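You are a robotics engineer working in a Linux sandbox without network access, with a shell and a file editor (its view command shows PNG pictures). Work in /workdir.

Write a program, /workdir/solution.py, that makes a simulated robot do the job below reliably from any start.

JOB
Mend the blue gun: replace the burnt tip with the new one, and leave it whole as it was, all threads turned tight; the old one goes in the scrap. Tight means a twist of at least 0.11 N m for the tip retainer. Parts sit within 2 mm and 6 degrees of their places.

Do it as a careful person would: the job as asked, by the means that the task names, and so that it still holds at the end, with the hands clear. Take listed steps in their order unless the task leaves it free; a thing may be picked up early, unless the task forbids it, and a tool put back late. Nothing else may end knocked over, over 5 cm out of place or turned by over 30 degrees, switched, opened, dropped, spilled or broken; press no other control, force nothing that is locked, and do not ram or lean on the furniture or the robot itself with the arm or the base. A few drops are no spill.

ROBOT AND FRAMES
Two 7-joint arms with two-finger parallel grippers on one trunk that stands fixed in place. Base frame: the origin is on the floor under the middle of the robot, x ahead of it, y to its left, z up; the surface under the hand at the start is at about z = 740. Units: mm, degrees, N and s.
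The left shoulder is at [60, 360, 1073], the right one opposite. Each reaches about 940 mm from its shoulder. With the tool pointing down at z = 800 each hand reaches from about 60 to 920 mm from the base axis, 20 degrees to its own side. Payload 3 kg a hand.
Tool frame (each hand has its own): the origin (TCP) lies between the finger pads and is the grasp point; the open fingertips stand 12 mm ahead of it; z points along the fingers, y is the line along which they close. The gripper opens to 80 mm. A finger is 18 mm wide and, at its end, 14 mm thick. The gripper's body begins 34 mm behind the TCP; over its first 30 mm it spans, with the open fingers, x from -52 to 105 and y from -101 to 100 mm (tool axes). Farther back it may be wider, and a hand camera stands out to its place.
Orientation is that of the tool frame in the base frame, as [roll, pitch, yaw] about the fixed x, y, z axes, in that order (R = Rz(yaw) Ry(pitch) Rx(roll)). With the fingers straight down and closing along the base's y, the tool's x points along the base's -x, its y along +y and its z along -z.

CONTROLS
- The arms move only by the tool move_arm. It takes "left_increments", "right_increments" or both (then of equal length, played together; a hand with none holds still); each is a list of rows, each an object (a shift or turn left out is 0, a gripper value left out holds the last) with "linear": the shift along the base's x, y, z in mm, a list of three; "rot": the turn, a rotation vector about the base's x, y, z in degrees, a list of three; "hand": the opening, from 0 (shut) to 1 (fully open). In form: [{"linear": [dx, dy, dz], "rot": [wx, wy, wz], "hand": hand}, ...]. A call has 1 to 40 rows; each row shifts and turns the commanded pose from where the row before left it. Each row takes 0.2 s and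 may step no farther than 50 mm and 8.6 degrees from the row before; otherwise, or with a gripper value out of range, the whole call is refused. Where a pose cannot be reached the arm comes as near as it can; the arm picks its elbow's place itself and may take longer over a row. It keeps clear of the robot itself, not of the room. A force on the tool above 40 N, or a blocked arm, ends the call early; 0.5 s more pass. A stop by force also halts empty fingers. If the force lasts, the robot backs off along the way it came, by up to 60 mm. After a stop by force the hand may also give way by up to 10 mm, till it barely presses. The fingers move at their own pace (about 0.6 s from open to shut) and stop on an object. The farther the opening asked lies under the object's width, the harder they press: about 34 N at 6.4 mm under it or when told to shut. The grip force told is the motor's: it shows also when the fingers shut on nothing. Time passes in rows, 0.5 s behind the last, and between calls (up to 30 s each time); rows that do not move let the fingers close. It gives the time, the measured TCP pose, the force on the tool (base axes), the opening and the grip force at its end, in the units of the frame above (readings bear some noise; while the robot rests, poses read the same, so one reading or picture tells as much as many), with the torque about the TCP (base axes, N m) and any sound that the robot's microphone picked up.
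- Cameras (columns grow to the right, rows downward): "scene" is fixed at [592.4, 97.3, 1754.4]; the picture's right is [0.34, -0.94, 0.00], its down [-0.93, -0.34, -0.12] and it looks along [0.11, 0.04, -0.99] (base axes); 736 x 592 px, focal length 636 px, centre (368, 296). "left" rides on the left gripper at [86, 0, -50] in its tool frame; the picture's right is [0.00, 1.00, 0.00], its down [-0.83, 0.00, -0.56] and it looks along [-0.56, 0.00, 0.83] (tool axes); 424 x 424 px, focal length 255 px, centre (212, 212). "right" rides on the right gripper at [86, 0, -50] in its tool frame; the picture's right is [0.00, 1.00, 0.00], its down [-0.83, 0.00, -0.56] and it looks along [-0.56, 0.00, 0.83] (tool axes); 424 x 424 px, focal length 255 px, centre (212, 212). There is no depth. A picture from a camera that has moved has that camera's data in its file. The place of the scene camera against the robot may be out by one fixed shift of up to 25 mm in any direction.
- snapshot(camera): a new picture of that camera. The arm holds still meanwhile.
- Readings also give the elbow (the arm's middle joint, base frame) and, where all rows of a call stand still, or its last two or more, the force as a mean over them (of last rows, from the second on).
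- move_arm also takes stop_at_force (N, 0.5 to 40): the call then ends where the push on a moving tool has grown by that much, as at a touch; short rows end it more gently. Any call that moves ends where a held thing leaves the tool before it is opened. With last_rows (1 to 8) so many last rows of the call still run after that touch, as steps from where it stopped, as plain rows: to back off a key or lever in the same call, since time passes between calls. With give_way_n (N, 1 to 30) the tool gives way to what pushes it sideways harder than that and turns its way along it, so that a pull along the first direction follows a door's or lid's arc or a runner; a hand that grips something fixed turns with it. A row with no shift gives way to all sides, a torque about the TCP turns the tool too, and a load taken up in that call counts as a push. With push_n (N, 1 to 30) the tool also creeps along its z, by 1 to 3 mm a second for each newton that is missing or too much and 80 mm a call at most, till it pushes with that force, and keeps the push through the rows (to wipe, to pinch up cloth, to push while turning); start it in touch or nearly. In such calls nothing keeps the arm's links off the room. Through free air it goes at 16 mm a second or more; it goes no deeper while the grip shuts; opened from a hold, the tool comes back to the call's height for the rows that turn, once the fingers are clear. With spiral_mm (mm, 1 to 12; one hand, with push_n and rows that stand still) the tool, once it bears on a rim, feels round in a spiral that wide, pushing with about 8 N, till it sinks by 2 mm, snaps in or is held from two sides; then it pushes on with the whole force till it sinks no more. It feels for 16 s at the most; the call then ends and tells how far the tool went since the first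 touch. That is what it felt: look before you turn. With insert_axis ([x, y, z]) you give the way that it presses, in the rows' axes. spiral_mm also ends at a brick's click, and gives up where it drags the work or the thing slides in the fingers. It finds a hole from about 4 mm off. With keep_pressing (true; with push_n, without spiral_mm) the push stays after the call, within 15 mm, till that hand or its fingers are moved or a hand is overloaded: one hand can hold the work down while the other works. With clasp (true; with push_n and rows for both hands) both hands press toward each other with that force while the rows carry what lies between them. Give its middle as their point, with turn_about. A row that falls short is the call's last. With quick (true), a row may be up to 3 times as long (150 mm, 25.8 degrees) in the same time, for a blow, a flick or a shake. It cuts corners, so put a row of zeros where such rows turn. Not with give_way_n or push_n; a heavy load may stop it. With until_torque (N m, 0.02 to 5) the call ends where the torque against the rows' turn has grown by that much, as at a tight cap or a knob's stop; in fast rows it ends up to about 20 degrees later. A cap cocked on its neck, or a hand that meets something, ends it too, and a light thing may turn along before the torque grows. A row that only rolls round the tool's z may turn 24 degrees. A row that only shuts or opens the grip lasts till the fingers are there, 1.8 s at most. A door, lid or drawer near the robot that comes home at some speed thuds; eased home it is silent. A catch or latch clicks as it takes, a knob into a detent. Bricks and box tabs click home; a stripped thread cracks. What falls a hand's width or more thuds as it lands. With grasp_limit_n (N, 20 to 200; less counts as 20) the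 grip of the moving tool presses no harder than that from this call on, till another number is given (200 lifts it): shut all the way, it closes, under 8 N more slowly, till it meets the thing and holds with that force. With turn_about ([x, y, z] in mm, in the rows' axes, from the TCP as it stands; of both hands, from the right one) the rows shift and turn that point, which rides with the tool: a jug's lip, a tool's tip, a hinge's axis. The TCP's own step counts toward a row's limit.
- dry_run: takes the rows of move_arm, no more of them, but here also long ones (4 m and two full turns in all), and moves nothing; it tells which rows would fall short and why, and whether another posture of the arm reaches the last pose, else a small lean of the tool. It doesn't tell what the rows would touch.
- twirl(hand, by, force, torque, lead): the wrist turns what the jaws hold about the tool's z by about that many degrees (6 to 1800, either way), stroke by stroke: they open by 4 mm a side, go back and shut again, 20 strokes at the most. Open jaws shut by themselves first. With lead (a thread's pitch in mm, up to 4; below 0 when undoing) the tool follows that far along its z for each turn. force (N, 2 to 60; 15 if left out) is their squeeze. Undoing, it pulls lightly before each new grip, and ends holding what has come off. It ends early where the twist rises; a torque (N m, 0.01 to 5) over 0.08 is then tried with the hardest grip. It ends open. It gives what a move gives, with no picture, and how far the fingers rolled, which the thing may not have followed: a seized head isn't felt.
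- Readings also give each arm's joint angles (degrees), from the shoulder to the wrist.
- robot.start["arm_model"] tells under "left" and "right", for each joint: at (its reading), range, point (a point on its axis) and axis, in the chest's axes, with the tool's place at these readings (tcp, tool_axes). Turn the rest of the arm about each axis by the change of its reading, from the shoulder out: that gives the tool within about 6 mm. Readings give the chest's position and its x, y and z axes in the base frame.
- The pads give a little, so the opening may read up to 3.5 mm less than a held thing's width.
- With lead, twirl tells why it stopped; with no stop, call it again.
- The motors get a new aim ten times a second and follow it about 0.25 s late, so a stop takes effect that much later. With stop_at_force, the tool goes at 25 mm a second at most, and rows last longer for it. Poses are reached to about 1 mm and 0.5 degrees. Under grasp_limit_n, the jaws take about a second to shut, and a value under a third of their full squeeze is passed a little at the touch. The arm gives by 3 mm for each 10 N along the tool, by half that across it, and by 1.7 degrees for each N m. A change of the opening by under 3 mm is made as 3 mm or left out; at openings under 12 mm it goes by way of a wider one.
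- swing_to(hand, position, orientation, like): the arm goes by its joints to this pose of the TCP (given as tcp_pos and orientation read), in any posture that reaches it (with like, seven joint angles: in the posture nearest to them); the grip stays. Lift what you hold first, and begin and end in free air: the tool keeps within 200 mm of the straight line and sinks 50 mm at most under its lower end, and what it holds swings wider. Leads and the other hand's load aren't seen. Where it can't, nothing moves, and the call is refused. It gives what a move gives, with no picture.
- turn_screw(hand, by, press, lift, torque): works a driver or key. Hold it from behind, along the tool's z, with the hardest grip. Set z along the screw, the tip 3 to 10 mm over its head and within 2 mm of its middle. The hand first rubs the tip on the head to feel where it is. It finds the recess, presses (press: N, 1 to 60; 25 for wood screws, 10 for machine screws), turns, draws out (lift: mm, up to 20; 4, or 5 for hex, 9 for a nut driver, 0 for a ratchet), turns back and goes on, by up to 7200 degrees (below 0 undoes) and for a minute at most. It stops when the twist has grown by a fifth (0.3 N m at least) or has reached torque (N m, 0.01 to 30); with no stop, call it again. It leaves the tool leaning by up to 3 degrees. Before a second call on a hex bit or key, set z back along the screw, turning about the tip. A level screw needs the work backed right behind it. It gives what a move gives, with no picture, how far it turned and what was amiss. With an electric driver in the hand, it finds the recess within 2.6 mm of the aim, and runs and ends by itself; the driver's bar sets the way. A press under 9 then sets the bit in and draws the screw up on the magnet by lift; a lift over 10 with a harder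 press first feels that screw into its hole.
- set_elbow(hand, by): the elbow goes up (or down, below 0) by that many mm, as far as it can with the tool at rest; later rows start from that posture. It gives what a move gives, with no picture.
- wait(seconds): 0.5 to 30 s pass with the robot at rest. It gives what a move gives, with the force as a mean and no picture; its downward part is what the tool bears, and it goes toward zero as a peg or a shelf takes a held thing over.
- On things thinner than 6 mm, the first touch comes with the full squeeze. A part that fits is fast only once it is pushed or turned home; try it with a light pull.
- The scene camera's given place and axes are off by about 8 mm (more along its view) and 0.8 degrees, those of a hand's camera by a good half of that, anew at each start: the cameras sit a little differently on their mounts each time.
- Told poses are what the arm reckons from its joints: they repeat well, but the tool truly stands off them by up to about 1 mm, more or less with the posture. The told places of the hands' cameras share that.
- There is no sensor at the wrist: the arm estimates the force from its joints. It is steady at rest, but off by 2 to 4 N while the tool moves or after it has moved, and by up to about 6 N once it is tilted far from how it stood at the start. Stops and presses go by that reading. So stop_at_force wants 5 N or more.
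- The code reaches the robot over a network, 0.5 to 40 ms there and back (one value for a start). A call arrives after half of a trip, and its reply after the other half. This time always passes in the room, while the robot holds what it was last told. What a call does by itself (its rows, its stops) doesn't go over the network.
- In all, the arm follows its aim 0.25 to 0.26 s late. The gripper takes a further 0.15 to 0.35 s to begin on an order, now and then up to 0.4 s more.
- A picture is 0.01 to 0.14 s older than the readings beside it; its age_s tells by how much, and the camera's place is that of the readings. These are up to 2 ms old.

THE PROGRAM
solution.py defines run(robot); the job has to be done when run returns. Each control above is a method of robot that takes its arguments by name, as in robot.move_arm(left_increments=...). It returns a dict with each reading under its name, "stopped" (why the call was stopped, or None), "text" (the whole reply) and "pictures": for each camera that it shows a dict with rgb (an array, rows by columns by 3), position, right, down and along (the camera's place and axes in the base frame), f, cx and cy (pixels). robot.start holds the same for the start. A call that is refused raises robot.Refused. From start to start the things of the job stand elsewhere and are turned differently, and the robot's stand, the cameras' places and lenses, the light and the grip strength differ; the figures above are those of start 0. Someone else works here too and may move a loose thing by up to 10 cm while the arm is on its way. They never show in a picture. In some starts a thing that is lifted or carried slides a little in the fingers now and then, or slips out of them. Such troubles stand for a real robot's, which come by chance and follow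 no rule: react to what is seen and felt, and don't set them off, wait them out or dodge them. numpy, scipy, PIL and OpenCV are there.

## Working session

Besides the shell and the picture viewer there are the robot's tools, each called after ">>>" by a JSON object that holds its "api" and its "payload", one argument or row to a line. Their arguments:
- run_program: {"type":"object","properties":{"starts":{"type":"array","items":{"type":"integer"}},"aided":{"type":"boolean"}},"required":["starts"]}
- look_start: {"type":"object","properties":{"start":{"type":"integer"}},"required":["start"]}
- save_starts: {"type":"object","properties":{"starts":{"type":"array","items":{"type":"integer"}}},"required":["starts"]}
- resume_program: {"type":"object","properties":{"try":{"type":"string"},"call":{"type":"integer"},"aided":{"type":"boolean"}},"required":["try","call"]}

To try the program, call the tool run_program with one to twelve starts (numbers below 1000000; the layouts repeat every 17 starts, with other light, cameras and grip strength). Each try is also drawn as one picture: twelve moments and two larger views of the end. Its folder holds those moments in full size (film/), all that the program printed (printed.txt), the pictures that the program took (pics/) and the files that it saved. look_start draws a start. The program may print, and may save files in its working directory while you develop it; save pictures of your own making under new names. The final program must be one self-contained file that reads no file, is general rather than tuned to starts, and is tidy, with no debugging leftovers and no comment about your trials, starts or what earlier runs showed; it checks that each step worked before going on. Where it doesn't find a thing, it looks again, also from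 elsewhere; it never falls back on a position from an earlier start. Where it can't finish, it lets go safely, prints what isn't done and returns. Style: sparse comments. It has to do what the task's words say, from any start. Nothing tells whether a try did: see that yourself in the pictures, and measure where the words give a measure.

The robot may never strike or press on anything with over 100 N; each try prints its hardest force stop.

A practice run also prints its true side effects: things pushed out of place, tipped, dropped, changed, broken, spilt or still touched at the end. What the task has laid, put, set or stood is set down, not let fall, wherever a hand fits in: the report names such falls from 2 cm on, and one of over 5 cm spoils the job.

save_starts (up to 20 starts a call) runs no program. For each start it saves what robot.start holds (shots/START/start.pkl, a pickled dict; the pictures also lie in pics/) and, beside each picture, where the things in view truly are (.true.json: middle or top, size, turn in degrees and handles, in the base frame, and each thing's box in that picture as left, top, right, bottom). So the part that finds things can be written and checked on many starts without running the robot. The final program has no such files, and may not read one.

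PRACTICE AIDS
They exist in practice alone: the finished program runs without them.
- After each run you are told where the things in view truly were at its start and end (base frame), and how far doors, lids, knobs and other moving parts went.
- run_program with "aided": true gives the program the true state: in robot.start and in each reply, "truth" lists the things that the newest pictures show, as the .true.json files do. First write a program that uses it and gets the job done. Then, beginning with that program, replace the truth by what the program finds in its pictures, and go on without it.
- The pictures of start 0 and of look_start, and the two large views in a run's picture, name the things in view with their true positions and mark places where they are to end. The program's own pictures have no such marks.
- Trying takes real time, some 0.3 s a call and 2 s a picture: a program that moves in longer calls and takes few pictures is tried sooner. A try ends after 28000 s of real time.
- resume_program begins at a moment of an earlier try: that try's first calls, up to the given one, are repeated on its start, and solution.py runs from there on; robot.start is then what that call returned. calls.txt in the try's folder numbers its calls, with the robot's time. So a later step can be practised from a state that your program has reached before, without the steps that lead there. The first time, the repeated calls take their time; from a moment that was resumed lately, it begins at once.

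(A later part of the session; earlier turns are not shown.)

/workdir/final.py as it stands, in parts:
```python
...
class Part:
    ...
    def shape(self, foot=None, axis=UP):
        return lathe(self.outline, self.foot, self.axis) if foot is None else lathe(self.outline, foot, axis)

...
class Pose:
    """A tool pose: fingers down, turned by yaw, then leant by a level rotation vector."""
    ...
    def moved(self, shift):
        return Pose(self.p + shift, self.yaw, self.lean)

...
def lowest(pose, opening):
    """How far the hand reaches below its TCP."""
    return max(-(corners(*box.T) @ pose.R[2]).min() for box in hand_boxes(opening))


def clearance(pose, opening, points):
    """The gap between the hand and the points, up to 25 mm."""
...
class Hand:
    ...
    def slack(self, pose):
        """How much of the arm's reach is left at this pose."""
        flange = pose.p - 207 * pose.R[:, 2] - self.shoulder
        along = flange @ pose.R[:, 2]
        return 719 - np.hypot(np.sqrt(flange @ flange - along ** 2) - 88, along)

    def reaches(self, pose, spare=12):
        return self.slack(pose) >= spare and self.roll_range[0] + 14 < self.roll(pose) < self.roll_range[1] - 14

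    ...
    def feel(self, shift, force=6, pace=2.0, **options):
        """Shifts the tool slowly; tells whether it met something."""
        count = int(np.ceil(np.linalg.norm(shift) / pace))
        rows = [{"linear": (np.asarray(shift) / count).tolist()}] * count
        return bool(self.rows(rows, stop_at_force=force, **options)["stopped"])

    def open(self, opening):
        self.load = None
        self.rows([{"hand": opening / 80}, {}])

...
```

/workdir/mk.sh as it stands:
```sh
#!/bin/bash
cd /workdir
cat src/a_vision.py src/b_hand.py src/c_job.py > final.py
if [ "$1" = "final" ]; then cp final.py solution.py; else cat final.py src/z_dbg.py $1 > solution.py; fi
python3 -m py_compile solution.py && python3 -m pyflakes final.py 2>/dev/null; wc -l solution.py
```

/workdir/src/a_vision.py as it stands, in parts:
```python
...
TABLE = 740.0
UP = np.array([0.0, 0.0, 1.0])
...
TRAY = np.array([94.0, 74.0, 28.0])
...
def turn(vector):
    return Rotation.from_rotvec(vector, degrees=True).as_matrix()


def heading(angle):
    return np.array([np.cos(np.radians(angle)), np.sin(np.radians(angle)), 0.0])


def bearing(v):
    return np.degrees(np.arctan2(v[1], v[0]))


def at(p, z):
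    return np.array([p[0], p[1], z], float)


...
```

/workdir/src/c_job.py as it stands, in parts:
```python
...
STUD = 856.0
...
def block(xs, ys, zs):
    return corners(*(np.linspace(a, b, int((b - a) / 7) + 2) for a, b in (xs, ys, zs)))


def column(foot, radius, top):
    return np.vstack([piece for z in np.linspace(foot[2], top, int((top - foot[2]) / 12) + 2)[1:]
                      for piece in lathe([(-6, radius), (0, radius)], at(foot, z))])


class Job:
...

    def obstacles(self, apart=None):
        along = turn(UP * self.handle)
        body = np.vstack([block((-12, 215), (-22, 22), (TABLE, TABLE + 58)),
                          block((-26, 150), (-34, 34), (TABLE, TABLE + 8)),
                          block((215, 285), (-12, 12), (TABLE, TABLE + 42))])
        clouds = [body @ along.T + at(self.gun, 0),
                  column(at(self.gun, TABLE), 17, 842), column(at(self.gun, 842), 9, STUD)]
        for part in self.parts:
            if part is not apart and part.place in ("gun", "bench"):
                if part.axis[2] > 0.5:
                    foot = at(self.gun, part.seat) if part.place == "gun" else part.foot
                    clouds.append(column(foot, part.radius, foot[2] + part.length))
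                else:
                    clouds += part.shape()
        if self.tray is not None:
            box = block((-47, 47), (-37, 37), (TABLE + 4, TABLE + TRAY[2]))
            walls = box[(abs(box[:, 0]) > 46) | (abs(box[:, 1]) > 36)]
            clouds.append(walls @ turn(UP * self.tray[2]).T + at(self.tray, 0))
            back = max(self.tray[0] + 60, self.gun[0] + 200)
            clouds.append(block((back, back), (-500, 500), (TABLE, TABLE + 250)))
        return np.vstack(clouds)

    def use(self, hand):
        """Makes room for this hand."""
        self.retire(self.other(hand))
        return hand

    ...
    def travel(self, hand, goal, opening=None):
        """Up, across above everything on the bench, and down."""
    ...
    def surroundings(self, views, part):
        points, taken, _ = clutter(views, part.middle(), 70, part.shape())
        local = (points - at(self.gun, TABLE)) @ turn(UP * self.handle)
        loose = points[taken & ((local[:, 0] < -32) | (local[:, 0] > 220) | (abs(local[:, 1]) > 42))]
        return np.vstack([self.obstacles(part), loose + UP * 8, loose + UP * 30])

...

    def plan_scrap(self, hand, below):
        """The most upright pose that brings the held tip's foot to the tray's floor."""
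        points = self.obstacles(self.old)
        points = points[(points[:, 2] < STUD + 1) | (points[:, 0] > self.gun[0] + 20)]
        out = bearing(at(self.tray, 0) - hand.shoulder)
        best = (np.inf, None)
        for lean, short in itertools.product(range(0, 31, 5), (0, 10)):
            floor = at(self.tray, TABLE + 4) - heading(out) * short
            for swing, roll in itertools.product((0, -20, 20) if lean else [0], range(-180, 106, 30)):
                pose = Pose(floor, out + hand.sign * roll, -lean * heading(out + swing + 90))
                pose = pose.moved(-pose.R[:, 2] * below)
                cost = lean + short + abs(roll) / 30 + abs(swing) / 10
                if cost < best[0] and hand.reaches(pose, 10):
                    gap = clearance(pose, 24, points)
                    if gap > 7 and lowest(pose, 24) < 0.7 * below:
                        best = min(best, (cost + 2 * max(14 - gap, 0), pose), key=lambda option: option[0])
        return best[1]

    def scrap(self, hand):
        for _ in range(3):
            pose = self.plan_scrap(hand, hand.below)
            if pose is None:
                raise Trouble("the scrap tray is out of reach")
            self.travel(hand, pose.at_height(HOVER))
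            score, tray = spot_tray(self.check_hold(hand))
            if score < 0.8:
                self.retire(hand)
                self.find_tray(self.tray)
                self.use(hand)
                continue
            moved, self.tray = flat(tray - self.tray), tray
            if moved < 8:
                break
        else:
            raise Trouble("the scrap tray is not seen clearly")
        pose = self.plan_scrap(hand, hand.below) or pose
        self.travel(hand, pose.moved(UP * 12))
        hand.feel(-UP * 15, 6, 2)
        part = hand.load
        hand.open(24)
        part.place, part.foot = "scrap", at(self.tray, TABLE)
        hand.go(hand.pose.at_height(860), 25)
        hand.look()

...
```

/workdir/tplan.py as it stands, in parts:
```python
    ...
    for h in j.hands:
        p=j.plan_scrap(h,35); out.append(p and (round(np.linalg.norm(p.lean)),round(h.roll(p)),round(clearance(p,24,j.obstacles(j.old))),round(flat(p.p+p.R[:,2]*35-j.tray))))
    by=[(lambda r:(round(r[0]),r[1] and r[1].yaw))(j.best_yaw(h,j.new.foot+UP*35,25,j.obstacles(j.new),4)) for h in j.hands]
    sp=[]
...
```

View /workdir/pics/m.png

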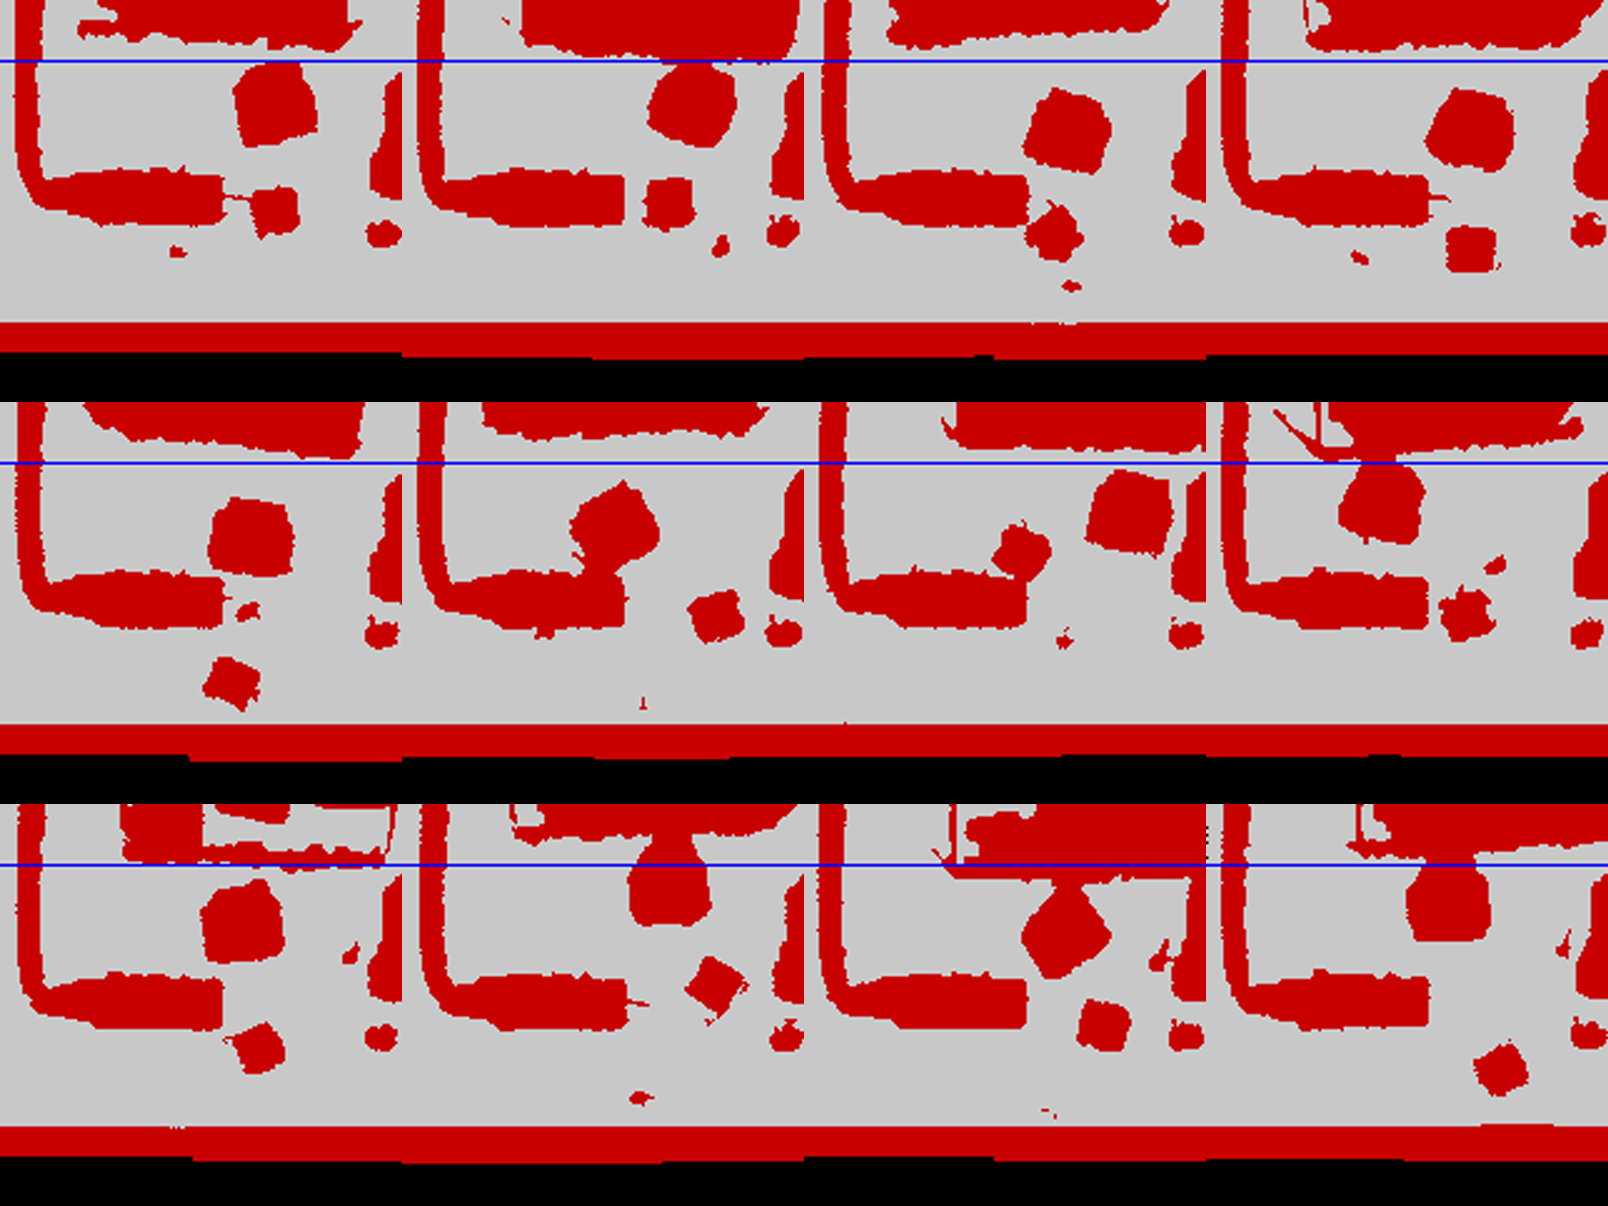

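```bash
cd /workdir && python3 - <<'E'
s=open('src/c_job.py').read()
old=s[s.index("    def obstacles(self"):s.index("    def use(self")]
new='''    def obstacles(self, apart=()):
        """Points on the gun, the parts, the tray and the leaning sheet behind them."""
        body = np.vstack([block((-12, 215), (-22, 22), (TABLE, TABLE + 58)),
                          block((-26, 150), (-34, 34), (TABLE, TABLE + 8)),
                          block((215, 285), (-12, 12), (TABLE, TABLE + 42))])
        sheet = block((0, 0), (-400, 400), (0, 200))
        sheet[:, 0] = 0.55 * sheet[:, 2] + max(self.tray[0] + 50, self.gun[0] + 200)
        clouds = [body @ turn(UP * self.handle).T + at(self.gun, 0), sheet + [0, self.gun[1], TABLE],
                  column(at(self.gun, TABLE), 17, 842), column(at(self.gun, 842), 9, STUD)]
        for part in self.parts:
            if part in apart or part.place not in ("gun", "bench"):
                continue
            foot = at(self.gun, part.seat) if part.place == "gun" else part.foot
            clouds += [column(foot, part.radius, foot[2] + part.length)] if part.axis[2] > 0.5 else part.shape()
        return np.vstack(clouds if "tray" in apart else clouds + [self.tray_walls()])

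    def tray_walls(self):
        box = block((-47, 47), (-37, 37), (TABLE + 4, TABLE + TRAY[2]))
        return box[(abs(box[:, 0]) > 46) | (abs(box[:, 1]) > 36)] @ turn(UP * self.tray[2]).T + at(self.tray, 0)

'''
s=s.replace(old,new)
s=s.replace("self.obstacles(part)","self.obstacles([part])")
old=s[s.index("    def plan_scrap"):s.index("    def scrap(self")]
new='''    def plan_scrap(self, hand, below):
        """The plainest pose that brings the held tip's foot to the tray's floor, leaning out if need be."""
        points = self.obstacles([part for part in self.parts if part.place == "gun"] + ["tray"])
        walls = self.tray_walls()
        out = bearing(at(self.tray, 0) - hand.shoulder)
        best = (np.inf, None)
        for high, lean, swing in itertools.product((0, 4, 8, 14), range(0, 36, 5), (0, -20, 20)):
            for far, aside in itertools.product((6, 0, -7, -14), (0, -10, 10)):
                floor = at(self.tray, TABLE + 4 + high) + heading(out) * far + heading(out + 90) * aside
                upright = Pose(floor, out, -lean * heading(out + swing + 90))
                upright = upright.moved(-upright.R[:, 2] * below)
                plain = 3 * high + 0.6 * lean + abs(swing) / 10 + (6 - far) / 3 + abs(aside) / 5
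                if plain > best[0] or hand.slack(upright) < 9:
                    continue
                for roll in range(-180, 100, 15):
                    pose, cost = Pose(upright.p, out + hand.sign * roll, upright.lean), plain + abs(roll) / 40
                    if cost > best[0] or not hand.reaches(pose, 9) or lowest(pose, 21) > 22:
                        continue
                    inside = clearance(pose, 21, walls)
                    outside = clearance(pose, 21, points) if inside > 4 else 0
                    cost += 2 * max(9 - inside, 0) + 2 * max(16 - outside, 0)
                    if outside > 8 and cost < best[0]:
                        best = (cost, pose)
        return best[1]

'''
s=s.replace(old,new)
s=s.replace('''        self.travel(hand, pose.moved(UP * 12))
        hand.feel(-UP * 15, 6, 2)
        part = hand.load
        hand.open(24)''','''        self.travel(hand, pose.moved(UP * 18))
        hand.feel(pose.p - hand.pose.p, 6, 2)
        part = hand.load
        hand.open(21)''')
open('src/c_job.py','w').write(s)
t=open('tplan.py').read().replace("j.obstacles(j.old)","j.obstacles([j.old])").replace("j.obstacles(j.new)","j.obstacles([j.new])").replace("clearance(p,24","clearance(p,21").replace("-j.tray))))","-j.tray)),round((p.p+p.R[:,2]*35)[2]-744)))")
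open('tplan.py','w').write(t)
E
./mk.sh && python3 tplan.py 2>&1 | sed 's/array//g'
```

```text
1096 solution.py
0 [([0., 4.]), ([-2., -5.])] left scrap [(35, -181, 4, 10, 4), (30, -180, 9, 6, 0)] tip [644. 131.] [(23, 0.0), (23, 0.0)] [([602., -14.]), ([618., 254.]), ([590., 182.])] 1.5
1 [([2., 1.]), ([1., 0.])] left scrap [(35, -180, 4, 14, 14), (25, 48, 8, 0, 0)] tip [ 652. -103.] [(25, 0.0), (25, 0.0)] [([618.,  78.]), ([614., 230.]), ([586., -70.])] 1.2
2 [([1., 1.]), None] right scrap [None, (15, 15, 11, 0, 0)] tip [ 643. -163.] [(25, 0.0), (25, 0.0)] [([664., -12.]), ([ 704., -252.]), ([656., 136.])] 1.1
3 [([ 2., -1.]), ([ 1., -0.])] right scrap [None, (5, 0, 15, 0, 0)] tip [640.  70.] [(25, 0.0), (25, 0.0)] [([ 614., -230.]), ([598., -14.]), ([614., 150.])] 1.5
4 [([1., 3.]), ([ 1., -1.])] left scrap [(10, 15, 10, 14, 0), (20, -150, 9, 6, 0)] tip [715.  11.] [(12, 45.0), (12, 45.0)] [([614., 158.]), ([666., -66.]), ([ 606., -126.])] 1.3
5 [None, ([2., 0.])] right scrap [None, (0, -15, 19, 0, 0)] tip [ 683. -113.] [(2, -15.0), (2, -15.0)] [([ 646., -294.]), ([ 606., -146.]), ([610., -62.])] 1.2
6 [([ 2., -0.]), ([-1., -1.])] right scrap [None, (15, 0, 15, 6, 0)] tip [620.  32.] [(25, 0.0), (25, 0.0)] [] 0.3
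7 [([2., 1.]), None] left scrap [None, (15, 0, 13, 6, 0)] tip [664.  -6.] [(16, 0.0), (16, 0.0)] [([614., 138.]), ([610., -66.]), ([678., -98.])] 1.1
8 [([2., 0.]), ([-0., -2.])] left scrap [(20, -180, 15, 0, 0), None] tip [788. -58.] [(-1, None), (25, 0.0)] [([618., 114.]), ([606., -38.]), ([ 642., -106.])] 1.4
9 [([0., 2.]), ([3., 0.])] right scrap [None, (20, 0, 11, 6, 0)] tip [652. -39.] [(14, -15.0), (14, -15.0)] [] 0.3
10 [([-1.,  3.]), None] left scrap [(25, 18, 11, 6, 0), (30, 30, 7, 6, 4)] tip [ 807. -149.] [(-1, None), (25, 0.0)] [([618., 118.]), ([618., 270.]), ([ 622., -114.])] 1.9
11 [([0., 1.]), ([-2.,  1.])] right scrap [(25, -150, 8, 6, 0), (30, -165, 9, 6, 4)] tip [659. -90.] [(21, 0.0), (21, 0.0)] [] 1.9
12 [([1., 5.]), None] right scrap [None, (20, 0, 15, 0, 0)] tip [ 579. -163.] [(25, 0.0), (25, 0.0)] [([618., -18.]), ([ 658., -210.]), ([638., 130.])] 1.2
13 [([1., 1.]), None] left scrap [(20, 15, 8, 0, 0), (20, 15, 10, 6, 0)] tip [ 796. -157.] [(-1, None), (25, 0.0)] [([618.,  90.]), ([618., 242.]), ([594., -66.])] 1.2
14 [([2., 2.]), ([0., 1.])] right scrap [None, (5, 0, 18, 6, 0)] tip [ 596. -179.] [(25, 0.0), (25, 0.0)] [] 0.2
15 [([ 1., -2.]), ([ 0., -1.])] right scrap [(35, -165, 5, 7, 8), (30, -165, 7, 0, 0)] tip [ 810. -205.] [(-1, None), (25, 0.0)] [([622.,  40.]), ([598., 188.]), ([ 590., -204.])] 1.6
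16 [([-0.,  1.]), ([ 1., -2.])] left scrap [(20, 15, 12, 6, 0), (15, 15, 11, 0, 0)] tip [759. -66.] [(-1, None), (17, 0.0)] [] 0.2
```

```bash
cd /workdir && cat mk.sh && wc -l src/*.py && cat src/a_vision.py
```

```text
#!/bin/bash
cd /workdir
cat src/a_vision.py src/b_hand.py src/c_job.py > final.py
if [ "$1" = "final" ]; then cp final.py solution.py; else cat final.py src/z_dbg.py $1 > solution.py; fi
python3 -m py_compile solution.py && python3 -m pyflakes final.py 2>/dev/null; wc -l solution.py
  345 src/a_vision.py
  186 src/b_hand.py
  510 src/c_job.py
   55 src/z_dbg.py
 1096 total
"""Replace the burnt tip of the blue welding gun."""
import itertools

import cv2
import numpy as np
from scipy.ndimage import binary_fill_holes, map_coordinates
from scipy.optimize import least_squares
from scipy.spatial.transform import Rotation

TABLE = 740.0
UP = np.array([0.0, 0.0, 1.0])
DOWN = np.diag([-1.0, 1.0, -1.0])

# Outlines as (height above the foot, radius).
NOZZLE = [(0, 16), (58, 16), (76, 11.5)]
RETAINER = [(0, 11), (19, 11)]
TIP = [(0, 3.8), (7, 3.8), (7, 6.5), (10, 6.5), (10, 4.9), (37, 4.9), (43, 3.3)]
HANDLE = [(64, 16), (200, 16)]
TRAY = np.array([94.0, 74.0, 28.0])
PAD_SHIFT = np.array([0, 0, -1.6])


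def unit(v):
    return np.asarray(v, float) / np.linalg.norm(v)


def turn(vector):
    return Rotation.from_rotvec(vector, degrees=True).as_matrix()


def heading(angle):
    return np.array([np.cos(np.radians(angle)), np.sin(np.radians(angle)), 0.0])


def bearing(v):
    return np.degrees(np.arctan2(v[1], v[0]))


def at(p, z):
    return np.array([p[0], p[1], z], float)


def flat(v):
    return float(np.hypot(v[0], v[1]))


def ramp(x, low, high):
    return np.clip((x - low) / (high - low), 0, 1)


def blur(image, sigma):
    return cv2.GaussianBlur(image.astype(np.float32), (0, 0), sigma)


def disc(radius):
    return cv2.getStructuringElement(cv2.MORPH_ELLIPSE, (2 * radius + 1,) * 2)


def filled(image):
    return np.maximum(image, cv2.erode(binary_fill_holes(image > 0.5).astype(np.float32), disc(1)))


def sample(image, uv):
    return map_coordinates(image, [uv[..., 1] - 0.5, uv[..., 0] - 0.5], order=1, mode="nearest")


def corners(xs, ys, zs):
    return np.array(list(itertools.product(xs, ys, zs)), float)


def lathe(outline, foot, axis=UP):
    """The convex pieces of a turned part."""
    side = unit(np.cross(axis, UP if abs(axis[2]) < 0.7 else [1, 0, 0]))
    a = np.linspace(0, 2 * np.pi, 24, endpoint=False)[:, None]
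    ring = np.cos(a) * side + np.sin(a) * np.cross(axis, side)
    return [np.vstack([foot + axis * z + ring * r for z, r in pair])
            for pair in zip(outline, outline[1:]) if pair[0][0] != pair[1][0]]


def tray_shape(x):
    box = corners((-0.5, 0.5), (-0.5, 0.5), (0, 1)) * TRAY
    return [box @ turn(UP * x[2]).T + at(x, TABLE)]


def finger_shapes(opening):
    """Tips and shanks of both fingers, in tool axes."""
    h = opening / 2
    tip = corners((-9, 9), (h, h + 14.5), (-3.5, 12))
    shank = np.vstack([corners((-9, 9), (h + 8, h + 16), [-3]), corners((-11, 11), (h + 18, h + 34), [-22]),
                       corners((-11, 11), (h + 12, h + 40), [-34])])
    return [piece * [1, s, 1] for piece in (tip, shank) for s in (1, -1)]


def pad_edges(opening):
    """Points on the edges of the black pads, each with a neighbour further along the edge."""
    h = opening / 2 - 0.2
    even = np.linspace(0.2, 0.82, 7)
    edges = [((8.5, h, 12), (8.5, h + 9.4, 12), even),
             ((8.5, h + 9.4, 12), (8.5, h + 9.6, -2.95), even),
             ((8.5, h + 9.6, -2.95), (8.5, h, -2.95), even),
             ((8.5, h + 8.65, -2.95), (-8.5, h + 8.3, -3.3), even),
             ((-8.5, h + 8.3, -3.3), (-8.5, h, -3.3), even),
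             ((-8.5, h, -3.3), (-8.5, h, 12), np.array([0.08, 0.16, 0.24, 0.8, 0.88]))]
    points, ahead = [], []
    for s, (a, b, t) in itertools.product((1, -1), edges):
        a, b = np.multiply(a, [1, s, 1]), np.multiply(b, [1, s, 1])
        points.append(a + t[:, None] * (b - a) + PAD_SHIFT)
        ahead.append(points[-1] + 0.1 * s * (b - a))
    return np.vstack(points), np.vstack(ahead)


def calibrate(shots, eye, axes):
    """Where a hand's camera really sits, from its own pads. shots: (picture, opening)."""
    lens = shots[0][0]
    greys = [blur(picture["rgb"].mean(2), 0.8) for picture, _ in shots]
    edges = [pad_edges(opening) for _, opening in shots]

    def mount(x):
        return eye + axes @ x[:3], axes @ turn(x[3:])

    def project(points, origin, frame):
        q = (points - origin) @ frame
        return q[..., :2] / q[..., 2:] * lens["f"] + (lens["cx"], lens["cy"])

    def outline(x, edge):
        uv, ahead = (project(points, *mount(x)) for points in edge)
        t = ahead - uv
        return uv, np.c_[t[:, 1], -t[:, 0]] / np.linalg.norm(t, axis=1)[:, None]

    span = np.arange(-14, 14.1, 0.7)
    shifts = corners(span, span, np.arange(-21, 21.1, 1.4))
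    score = 0
    for grey, edge in zip(greys, edges):
        normal = outline(np.zeros(6), edge)[1][::3]
        uv = project(edge[0][::3], (eye + shifts @ axes.T)[:, None], axes)
        level = np.log(grey + 10)
        score += np.clip(sample(level, uv + 2 * normal) - sample(level, uv - 2 * normal), -0.3, 0.6).mean(1)
    x = np.r_[shifts[score.argmax()], 0, 0, 0]
    for width in (4, 2.5, 2):
        d = np.arange(-width, width + 0.01, 0.1)
        found = []
        for grey, edge in zip(greys, edges):
            uv, normal = outline(x, edge)
            line, step = uv[:, None] + d[:, None] * normal[:, None], 0.7 * normal[:, None]
            rise = sample(grey, line + step) - sample(grey, line - step)
            k = rise.argmax(1)
            good = (rise.max(1) > 4) & (k > 0) & (k < len(d) - 1)
            found.append((edge, uv + d[k, None] * normal, normal * good[:, None]))

        def misfit(x):
            off = [((outline(x, edge)[0] - uv) * normal).sum(1) for edge, uv, normal in found]
            return np.r_[np.concatenate(off) / np.sqrt(len(found)), x[3:] / 0.45]

        x = least_squares(misfit, x, loss="soft_l1", f_scale=0.4).x
    return mount(x)


class View:
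    """One picture, with its camera's place and maps of the colours that matter."""

    def __init__(self, picture, eye, axes, hidden=()):
        self.eye, self.axes, self.f = eye, axes, picture["f"]
        self.centre = np.array([picture["cx"], picture["cy"]], float)
        rgb = blur(picture["rgb"], 0.6) + 1
        self.size = np.array(rgb.shape[1::-1])
        lit = rgb[rgb[..., 1] > np.percentile(rgb[..., 1], 30)]
        rgb /= np.median(lit / lit[:, 1:2], axis=0) * np.median(lit[:, 1])
        r, g, b = rgb.transpose(2, 0, 1)
        self.grey = rgb.mean(2)
        self.tint = (rgb.max(2) - rgb.min(2)) / (rgb.max(2) + 0.06)
        chroma = r - b
        strength = chroma / (r + 0.04)
        hue = (g - b) / np.maximum(chroma, 0.02)

        def tinted(low, high, least):
            own = chroma * ramp(hue, low - 0.08, low) * ramp(hue, high + 0.08, high)
            sure = cv2.dilate(ramp(strength, least, least + 0.12) * (own > 0.5 * chroma), disc(2))
            return filled(sure * ramp(own / np.maximum(cv2.dilate(own, disc(2)), 0.1), 0.2, 0.8))

        copper = tinted(0.2, 0.42, 0.3)
        around = cv2.morphologyEx(self.grey, cv2.MORPH_CLOSE, disc(17))
        self.colour = {"copper": copper,
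                       "brass": tinted(0.62, 1.0, 0.42),
                       "burnt": np.maximum(copper, ramp(self.grey / around, 0.8, 0.5)),
                       "blue": ramp((b - r) / (b + 0.04), 0.2, 0.4)}
        self.open = cv2.dilate(self.draw(hidden, (0, 0, *self.size)), disc(3)) < 0.05

    def project(self, points):
        q = (np.asarray(points) - self.eye) @ self.axes
        return q[..., :2] / np.maximum(q[..., 2:], 5) * self.f + self.centre

    def on_level(self, uv, z):
        ray = np.concatenate([(uv - self.centre) / self.f, np.ones_like(uv[..., :1])], -1) @ self.axes.T
        return self.eye + ray * (z - self.eye[2]) / np.minimum(ray[..., 2:], -1e-3)

    def shows(self, points):
        uv = self.project(points)
        inside = ((uv > 4) & (uv < self.size - 4)).all(-1)
        u, v = np.moveaxis(np.clip(uv, 0, self.size - 1).astype(int), -1, 0)
        return inside & self.open[v, u]

    def draw(self, pieces, box):
        width, height = box[2] - box[0], box[3] - box[1]
        canvas = np.zeros((4 * height, 4 * width), np.uint8)
        for piece in pieces:
            uv = (self.project(piece) - box[:2]) * 4 - 0.5
            cv2.fillConvexPoly(canvas, cv2.convexHull(np.round(uv * 16).astype(np.int32)), 255, shift=4)
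        return cv2.resize(canvas, (width, height), interpolation=cv2.INTER_AREA) / np.float32(255)

    def bare(self):
        """The pixels that show bare bench: wide, smooth and grey."""
        level = blur(np.log(self.grey + 0.05), 1.0)
        slope = np.hypot(*np.gradient(level))
        rough = ((slope > 0.03) | (blur(self.tint, 1.0) > 0.24)).astype(np.uint8)
        rough = cv2.morphologyEx(rough, cv2.MORPH_CLOSE, disc(2))
        count, labels, stats, _ = cv2.connectedComponentsWithStats(1 - rough, connectivity=4)
        wide = [i for i in range(1, count) if stats[i, 4] > 7000 and np.median(self.grey[labels == i]) > 0.62]
        _, labels, stats, _ = cv2.connectedComponentsWithStats((~np.isin(labels, wide)).astype(np.uint8))
        return (labels == 0) | (stats[:, 4] < 70)[labels]

    def patches(self, colour, least=12):
        """The pixels of each patch of a colour."""
        mask = ((self.colour[colour] > 0.6) & self.open).astype(np.uint8)
        count, labels, stats, _ = cv2.connectedComponentsWithStats(cv2.morphologyEx(mask, cv2.MORPH_CLOSE, disc(1)))
        return [np.argwhere(labels == i)[:, ::-1] + 0.5 for i in range(1, count) if stats[i, 4] >= least]


def fit(views, colour, shape, x, prior=None):
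    """Moves shape(x) onto the colour in the views. Gives x and how well the outlines agree, 0 to 1."""
    x = start = np.array(x, float)
    weight = np.full(len(x), 1e-3) if prior is None else 1 / np.square(prior)
    for sigma, rounds in ((3.0, 4), (1.0, 4)):
        crops = []
        for view in views:
            uv = view.project(np.vstack(shape(x)))
            low = np.clip(uv.min(0) - 6 * sigma, 0, view.size).astype(int)
            high = np.clip(uv.max(0) + 6 * sigma, 0, view.size).astype(int)
            if (high - low).min() > 4:
                part = np.s_[low[1]:high[1], low[0]:high[0]]
                crops.append((view, (*low, *high), blur(view.colour[colour][part], sigma), view.open[part]))
        if not crops:
            return x, 0.0

        def drawn(x):
            pieces = shape(x)
            return np.concatenate([blur(view.draw(pieces, box), sigma)[keep] for view, box, _, keep in crops])

        seen = np.concatenate([image[keep] for _, _, image, keep in crops])
        for _ in range(rounds):
            slope = np.array([drawn(x + d / 2) - drawn(x - d / 2) for d in np.eye(len(x))])
            step = np.linalg.solve(slope @ slope.T + np.diag(weight),
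                                   slope @ (seen - drawn(x)) + weight * (start - x))
            x = x + np.clip(step, -8, 8)
            if abs(step).max() < 0.05:
                break
    model = drawn(x)
    return x, float(np.minimum(model, seen).sum() / (np.maximum(model, seen).sum() + 1e-6))


def over_bench(p):
    return 430 < p[0] < 940 and abs(p[1]) < 700


def patch_places(view, colour, z, areas):
    """Pixels, centre and long direction of each patch of a colour whose area (mm2) lies in the range."""
    for pixels in view.patches(colour):
        centre = view.on_level(pixels.mean(0), z)
        area = len(pixels) * ((centre - view.eye) @ view.axes[:, 2] / view.f) ** 2
        if over_bench(centre) and areas[0] < area < areas[1]:
            spread = np.cov(view.on_level(pixels, z)[:, :2].T)
            yield pixels, centre, bearing(np.linalg.eigh(spread)[1][:, 1])


def spot_gun(view, seat):
    """The nozzle's foot and the handle's bearing: a copper tube with a blue handle beside it."""
    for _, centre, _ in patch_places(view, "copper", seat + 38, (500, 3600)):
        foot, score = fit([view], "copper", lambda x: lathe(NOZZLE, at(x, seat)), centre[:2])
        root = at(foot, TABLE + 29)
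        blue = np.vstack([view.on_level(pixels, root[2]) - root for pixels in view.patches("blue")] + [UP * 999])
        blue = blue[np.linalg.norm(blue, axis=1) < 210]
        if score > 0.6 and len(blue) > 150:
            way, score = fit([view], "blue", lambda x: lathe(HANDLE, root, heading(x[0])), [bearing(blue.mean(0))])
            if score > 0.4:
                return at(foot, seat), way[0]
    return None


def spot_tray(view):
    """How well the yellow tray is seen, and its middle and turn."""
    best = (0.0, None)
    for pixels, centre, _ in patch_places(view, "brass", TABLE + 14, (1500, 11000)):
        yellow = view.colour["brass"] > 0.6
        near = np.argwhere(yellow)[:, ::-1] + 0.5
        near = near[np.linalg.norm(view.on_level(near, centre[2]) - centre, axis=1) < 62]
        whole = np.zeros(yellow.shape, np.float32)
        cv2.fillConvexPoly(whole, cv2.convexHull(np.vstack([pixels, near]).astype(np.int32)), 1)
        view.colour["tray"] = whole
        for angle in range(0, 180, 30):
            x, score = fit([view], "tray", tray_shape, [*centre[:2], angle])
            score *= view.shows(tray_shape(x)[0]).mean() ** 0.25
            best = max(best, (score, x), key=lambda option: option[0])
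    return best


def lying(part, x):
    axis = heading(x[2])
    return at(x, TABLE + part.radius) - axis * part.length / 2, axis


def rest_fits(views, part, middle, angles):
    """The part fitted standing, and lying along each angle: (score, foot, axis), best first."""
    lift = (99, 99, 0.3 if len(views) > 1 else 0.001)
    x, score = fit(views, part.colour, part.shape, at(middle, TABLE), lift)
    options = [(score + 0.02, x, UP)]
    low = views[0].on_level(views[0].project(middle), TABLE + part.radius)
    for angle in angles:
        x, score = fit(views, part.colour, lambda x: part.shape(*lying(part, x)), [*low[:2], angle])
        options.append((score, *lying(part, x)))
    return sorted(options, key=lambda option: -option[0])


def spot_part(view, part):
    """Every place where the part seems to be on the bench: (score, middle, long direction)."""
    side = 1.6 * part.radius * part.length
    inner = cv2.erode(view.open.astype(np.uint8), disc(3), borderValue=0)
    found = []
    for pixels, centre, angle in patch_places(view, part.colour, TABLE + part.length / 2, (0.2 * side, 2.2 * side)):
        if sample(inner, pixels).all():
            score = rest_fits([view], part, centre, (angle, angle + 180))[0][0]
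            if score > 0.6:
                found.append((score, centre, angle))
    return found


def clutter(views, centre, span, apart=()):
    """Bench points round the centre, and which of them no view shows as bare."""
    steps = np.arange(-span, span + 1, 4.0)
    points = corners(centre[0] + steps, centre[1] + steps, [TABLE])
    seen, bare = np.zeros((2, len(points)), bool)
    for view in views:
        shown, uv = view.shows(points), view.project(points)
        own = cv2.dilate(view.draw(apart, (0, 0, *view.size)), disc(9)) > 0.1
        seen |= shown
        bare |= shown & (sample((view.bare() | own).astype(np.float32), uv) > 0.5)
    return points, seen & ~bare, seen
```

```bash
cd /workdir && cat src/b_hand.py && cat src/z_dbg.py
```

```text
class Trouble(Exception):
    """A step did not work out."""


class Part:
    def __init__(self, name, outline, colour, width, grip, seat, place):
        self.name, self.outline, self.colour = name, outline, colour
        self.width = width  # the opening that holds it
        self.grip = grip  # from its foot up to where it is held
        self.seat = seat  # the height of its foot on the gun
        self.length = outline[-1][0]
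        self.radius = max(r for _, r in outline)
        self.place, self.foot, self.axis = place, None, UP

    def shape(self, foot=None, axis=UP):
        return lathe(self.outline, self.foot, self.axis) if foot is None else lathe(self.outline, foot, axis)

    def middle(self):
        return self.foot + self.axis * self.length / 2


class Pose:
    """A tool pose: fingers down, turned by yaw, then leant by a level rotation vector."""

    def __init__(self, p, yaw=0.0, lean=(0, 0, 0)):
        self.p, self.yaw, self.lean = np.array(p, float), float(yaw), np.array(lean, float)
        self.R = turn(self.lean) @ turn(UP * yaw) @ DOWN

    def moved(self, shift):
        return Pose(self.p + shift, self.yaw, self.lean)

    def at_height(self, z):
        return Pose(at(self.p, z), self.yaw, self.lean)

    def carry(self, points):
        return points @ self.R.T + self.p


def hand_boxes(opening):
    """Boxes round the fingers, gripper, camera and flange, in tool axes."""
    h = opening / 2
    boxes = [((-22, -101, -64), (22, 101, -34)), ((-33, -101, -100), (33, 101, -64)),
             ((-52, -20, -100), (-30, 20, -55)), ((68, -18, -85), (110, 18, -38)),
             ((-47, -88, -150), (47, 88, -100)), ((-56, -56, -260), (56, 56, -150))]
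    for x, y0, y1, z0, z1 in ((9, 0, 14.5, -4, 11), (10, 8, 24, -14, -4), (11, 12, 40, -34, -14)):
        boxes += [((-x, h + y0, z0), (x, h + y1, z1)), ((-x, -h - y1, z0), (x, -h - y0, z1))]
    return np.array(boxes, float)


def lowest(pose, opening):
    """How far the hand reaches below its TCP."""
    return max(-(corners(*box.T) @ pose.R[2]).min() for box in hand_boxes(opening))


def clearance(pose, opening, points):
    """The gap between the hand and the points, up to 25 mm."""
    q = (points - pose.p) @ pose.R
    q = q[(abs(q[:, 0] - 27) < 110) & (abs(q[:, 1]) < 127) & (q[:, 2] < 37)]
    gap = 25.0
    for low, high in hand_boxes(opening) if len(q) else ():
        outside = np.maximum(np.maximum(low - q, q - high), 0)
        gap = min(gap, np.sqrt(np.square(outside).sum(1).min()))
    return gap


class Hand:
    def __init__(self, robot, readings, side):
        self.robot, self.readings, self.side = robot, readings, side
        self.sign = 1 if side == "left" else -1
        model = readings["arm_model"][side]
        self.shoulder = np.add(readings["chest position"], model["point"][0])
        self.roll_range = model["range"][6]
        self.load, self.below = None, 0.0
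        self.resting = False
        picture, pose = readings["pictures"][side], self.pose
        self.told = (pose.R.T @ (picture["position"] - pose.p),
                     pose.R.T @ np.array([picture["right"], picture["down"], picture["along"]]).T)
        self.shots, self.mount = [], self.told

    @property
    def opening(self):
        return min(self.readings[self.side + "_opening"], 80.0)

    @property
    def pose(self):
        p = np.array(self.readings[self.side + "_tcp_pos"], float)
        R = Rotation.from_euler("xyz", self.readings[self.side + "_orientation"], degrees=True).as_matrix()
        axis = np.cross(-UP, R[:, 2])
        lean = axis / (np.linalg.norm(axis) + 1e-12) * np.degrees(np.arccos(np.clip(-R[2, 2], -1, 1)))
        yaw = bearing((turn(lean).T @ R @ DOWN)[:, 0])
        off = self.readings[self.side + "_joint angles"][6] - self.roll(Pose(p, yaw, lean))
        return Pose(p, yaw + 360 * self.sign * round(off / 360), lean)

    def roll(self, pose):
        """About where the last joint stands at this pose."""
        return self.sign * (pose.yaw - bearing(pose.p - 207 * pose.R[:, 2] - self.shoulder))

    def slack(self, pose):
        """How much of the arm's reach is left at this pose."""
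        flange = pose.p - 207 * pose.R[:, 2] - self.shoulder
        along = flange @ pose.R[:, 2]
        return 719 - np.hypot(np.sqrt(flange @ flange - along ** 2) - 88, along)

    def reaches(self, pose, spare=12):
        return self.slack(pose) >= spare and self.roll_range[0] + 14 < self.roll(pose) < self.roll_range[1] - 14

    def within_reach(self, pose):
        while self.slack(pose) < 15:
            pose = pose.moved(5 * unit(at(self.shoulder - pose.p, 0)))
        return pose

    def call(self, control, **arguments):
        reply = getattr(self.robot, control)(**arguments)
        self.readings.update(reply)
        self.resting = False
        return reply

    def rows(self, rows, **options):
        for first in range(0, len(rows), 40):
            reply = self.call("move_arm", **{self.side + "_increments": rows[first:first + 40]}, **options)
            self.check_load()
            if reply["stopped"]:
                break
        return reply

    def check_load(self):
        part = self.load
        if part and (self.opening < part.width - 3.5 or "left the" in (self.readings["stopped"] or "")):
            self.load, part.place, part.foot = None, None, at(self.pose.p, TABLE)
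            raise Trouble(f"the {part.name} slipped out of the fingers")

    def path(self, goal, pace, opening=None):
        last = start = self.pose
        sweep = np.hypot(goal.yaw - start.yaw, np.linalg.norm(goal.lean - start.lean))
        count = int(np.ceil(max(np.linalg.norm(goal.p - start.p) / pace, sweep / 7.5, 1)))
        rows = []
        for t in np.arange(1, count + 1) / count:
            step = Pose(*(a + t * (b - a) for a, b in
                          ((start.p, goal.p), (start.yaw, goal.yaw), (start.lean, goal.lean))))
            rows.append({"linear": (step.p - last.p).tolist(),
                         "rot": Rotation.from_matrix(step.R @ last.R.T).as_rotvec(degrees=True).tolist()})
            last = step
        if opening is not None:
            rows[0]["hand"] = opening / 80
        return rows

    def go(self, goal, pace=40, opening=None):
        stopped = self.rows(self.path(goal, pace, opening))["stopped"]
        if stopped:
            raise Trouble(f"the {self.side} arm was stopped: {stopped}")

    def settle(self, goal, pace=25, opening=None):
        self.go(goal, pace, opening)
        for _ in range(3):
            now = self.pose
            if np.linalg.norm(goal.p - now.p) < 0.4 and np.linalg.norm(goal.R - now.R) < 0.012:
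                break
            self.go(goal)

    def feel(self, shift, force=6, pace=2.0, **options):
        """Shifts the tool slowly; tells whether it met something."""
        count = int(np.ceil(np.linalg.norm(shift) / pace))
        rows = [{"linear": (np.asarray(shift) / count).tolist()}] * count
        return bool(self.rows(rows, stop_at_force=force, **options)["stopped"])

    def open(self, opening):
        self.load = None
        self.rows([{"hand": opening / 80}, {}])

    def shut_on(self, part, below):
        self.rows([{"hand": 0.0}, {}, {}])
        if abs(self.opening - part.width) > 2.5:
            self.open(part.width + 22)
            raise Trouble(f"the fingers missed the {part.name}")
        self.load, self.below = part, below

    def look(self, picture=None):
        picture = picture or self.robot.snapshot(camera=self.side)["pictures"][self.side]
        if len(self.shots) < 4 and self.opening > 75:
            self.shots.append((picture, self.opening))
            self.mount = calibrate(self.shots, *self.told)
        pose = self.pose
        return View(picture, pose.carry(self.mount[0]), pose.R @ self.mount[1],
                    [pose.carry(piece) for piece in finger_shapes(self.opening)])


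# ---------------- practice logging (not part of the final program)
import pickle as _pk, sys as _sys, time as _time
np.set_printoptions(precision=1, suppress=True, linewidth=220)
_LOG = []; _J = [None]; _TRUTH = {}
def _who():
    f = _sys._getframe(2); names = []
    while f:
        n = f.f_code.co_name
        if n in Job.__dict__ and n not in ('run', 'bring', 'travel', 'use', 'look_from'): names.append(n)
        f = f.f_back
    return '/'.join(names[1::-1])
_call = Hand.call; _N = [0]
def _dcall(self, control, **a):
    r = _call(self, control, **a); _N[0] += 1
    s = self.side
    rows = a.get(s + '_increments')
    opt = {k: v for k, v in a.items() if 'increments' not in k and k != 'hand'}
    extra = [l for l in r['text'].split('\n') if not l.startswith(('left_', 'right_', 'chest', 'clock', 'left joints', 'right joints', 'hardest press', 'stops so far'))]
    P = self.pose
    print(f"#{_N[0]} {r['clock']:6.1f} {s[0].upper()} {_who():28s} {control[:5]} n{len(rows or [])} {opt or ''} p{P.p} yaw{P.yaw:.1f} lean{P.lean[:2]} f{np.array(r[s + '_wrist_force'])} w{r[s + '_opening']} J7 {r[s + '_joint angles'][6]:.0f}", *[e[:150] for e in extra])
    return r
Hand.call = _dcall
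_look = Hand.look
def _dlook(self, picture=None):
    truth = None
    if picture is None:
        r = self.robot.snapshot(camera=self.side); picture = r['pictures'][self.side]; truth = r.get('truth'); _N[0] += 1
    v = _look(self, picture); P = self.pose
    _LOG.append(dict(picture, rgb=cv2.imencode('.png', picture['rgb'])[1], p=P.p, R=P.R, w=self.opening, name=_who(), truth=truth, mount=self.mount, side=self.side, t=self.readings['clock'], load=self.load and self.load.name, below=self.below))
    with open('log.pkl', 'ab') as f: _pk.dump(_LOG[-1], f)
    line = f"   PIC {len(_LOG) - 1} {_who()}"
    for t in truth or []:
        if t['name'] in ('gas nozzle', 'tip retainer', 'burnt tip', 'new tip', 'scrap', 'tip holder'):
            now = (tuple(t.get('centre', t.get('top'))), t.get('tilt'))
            if _TRUTH.get(t['name']) != now: line += f" | {t['name']} {now[0]} tilt {now[1]} yaw {t['yaw']}"
            _TRUTH[t['name']] = now
    print(line)
    return v
Hand.look = _dlook
def _wrap(name, show):
    f = getattr(Job, name)
    def g(self, *a, **k):
        r = f(self, *a, **k)
        print('   >>', name, show(self, a, r))
        return r
    setattr(Job, name, g)
_wrap('survey', lambda j, a, r: (j.gun, round(j.handle), j.tray, j.new.foot, j.worker.side))
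_wrap('measure_gun', lambda j, a, r: (np.round(j.gun, 2).tolist(), round(j.rise, 2)))
_wrap('locate', lambda j, a, r: (a[1].name, a[1].foot, a[1].axis))
_wrap('height_on_gun', lambda j, a, r: (a[0].name, r))
_wrap('check_hold', lambda j, a, r: (a[0].load.name, round(a[0].below, 1)))
_wrap('free_spot', lambda j, a, r: r)
_wrap('find', lambda j, a, r: (a[0].name, a[0].foot))
```

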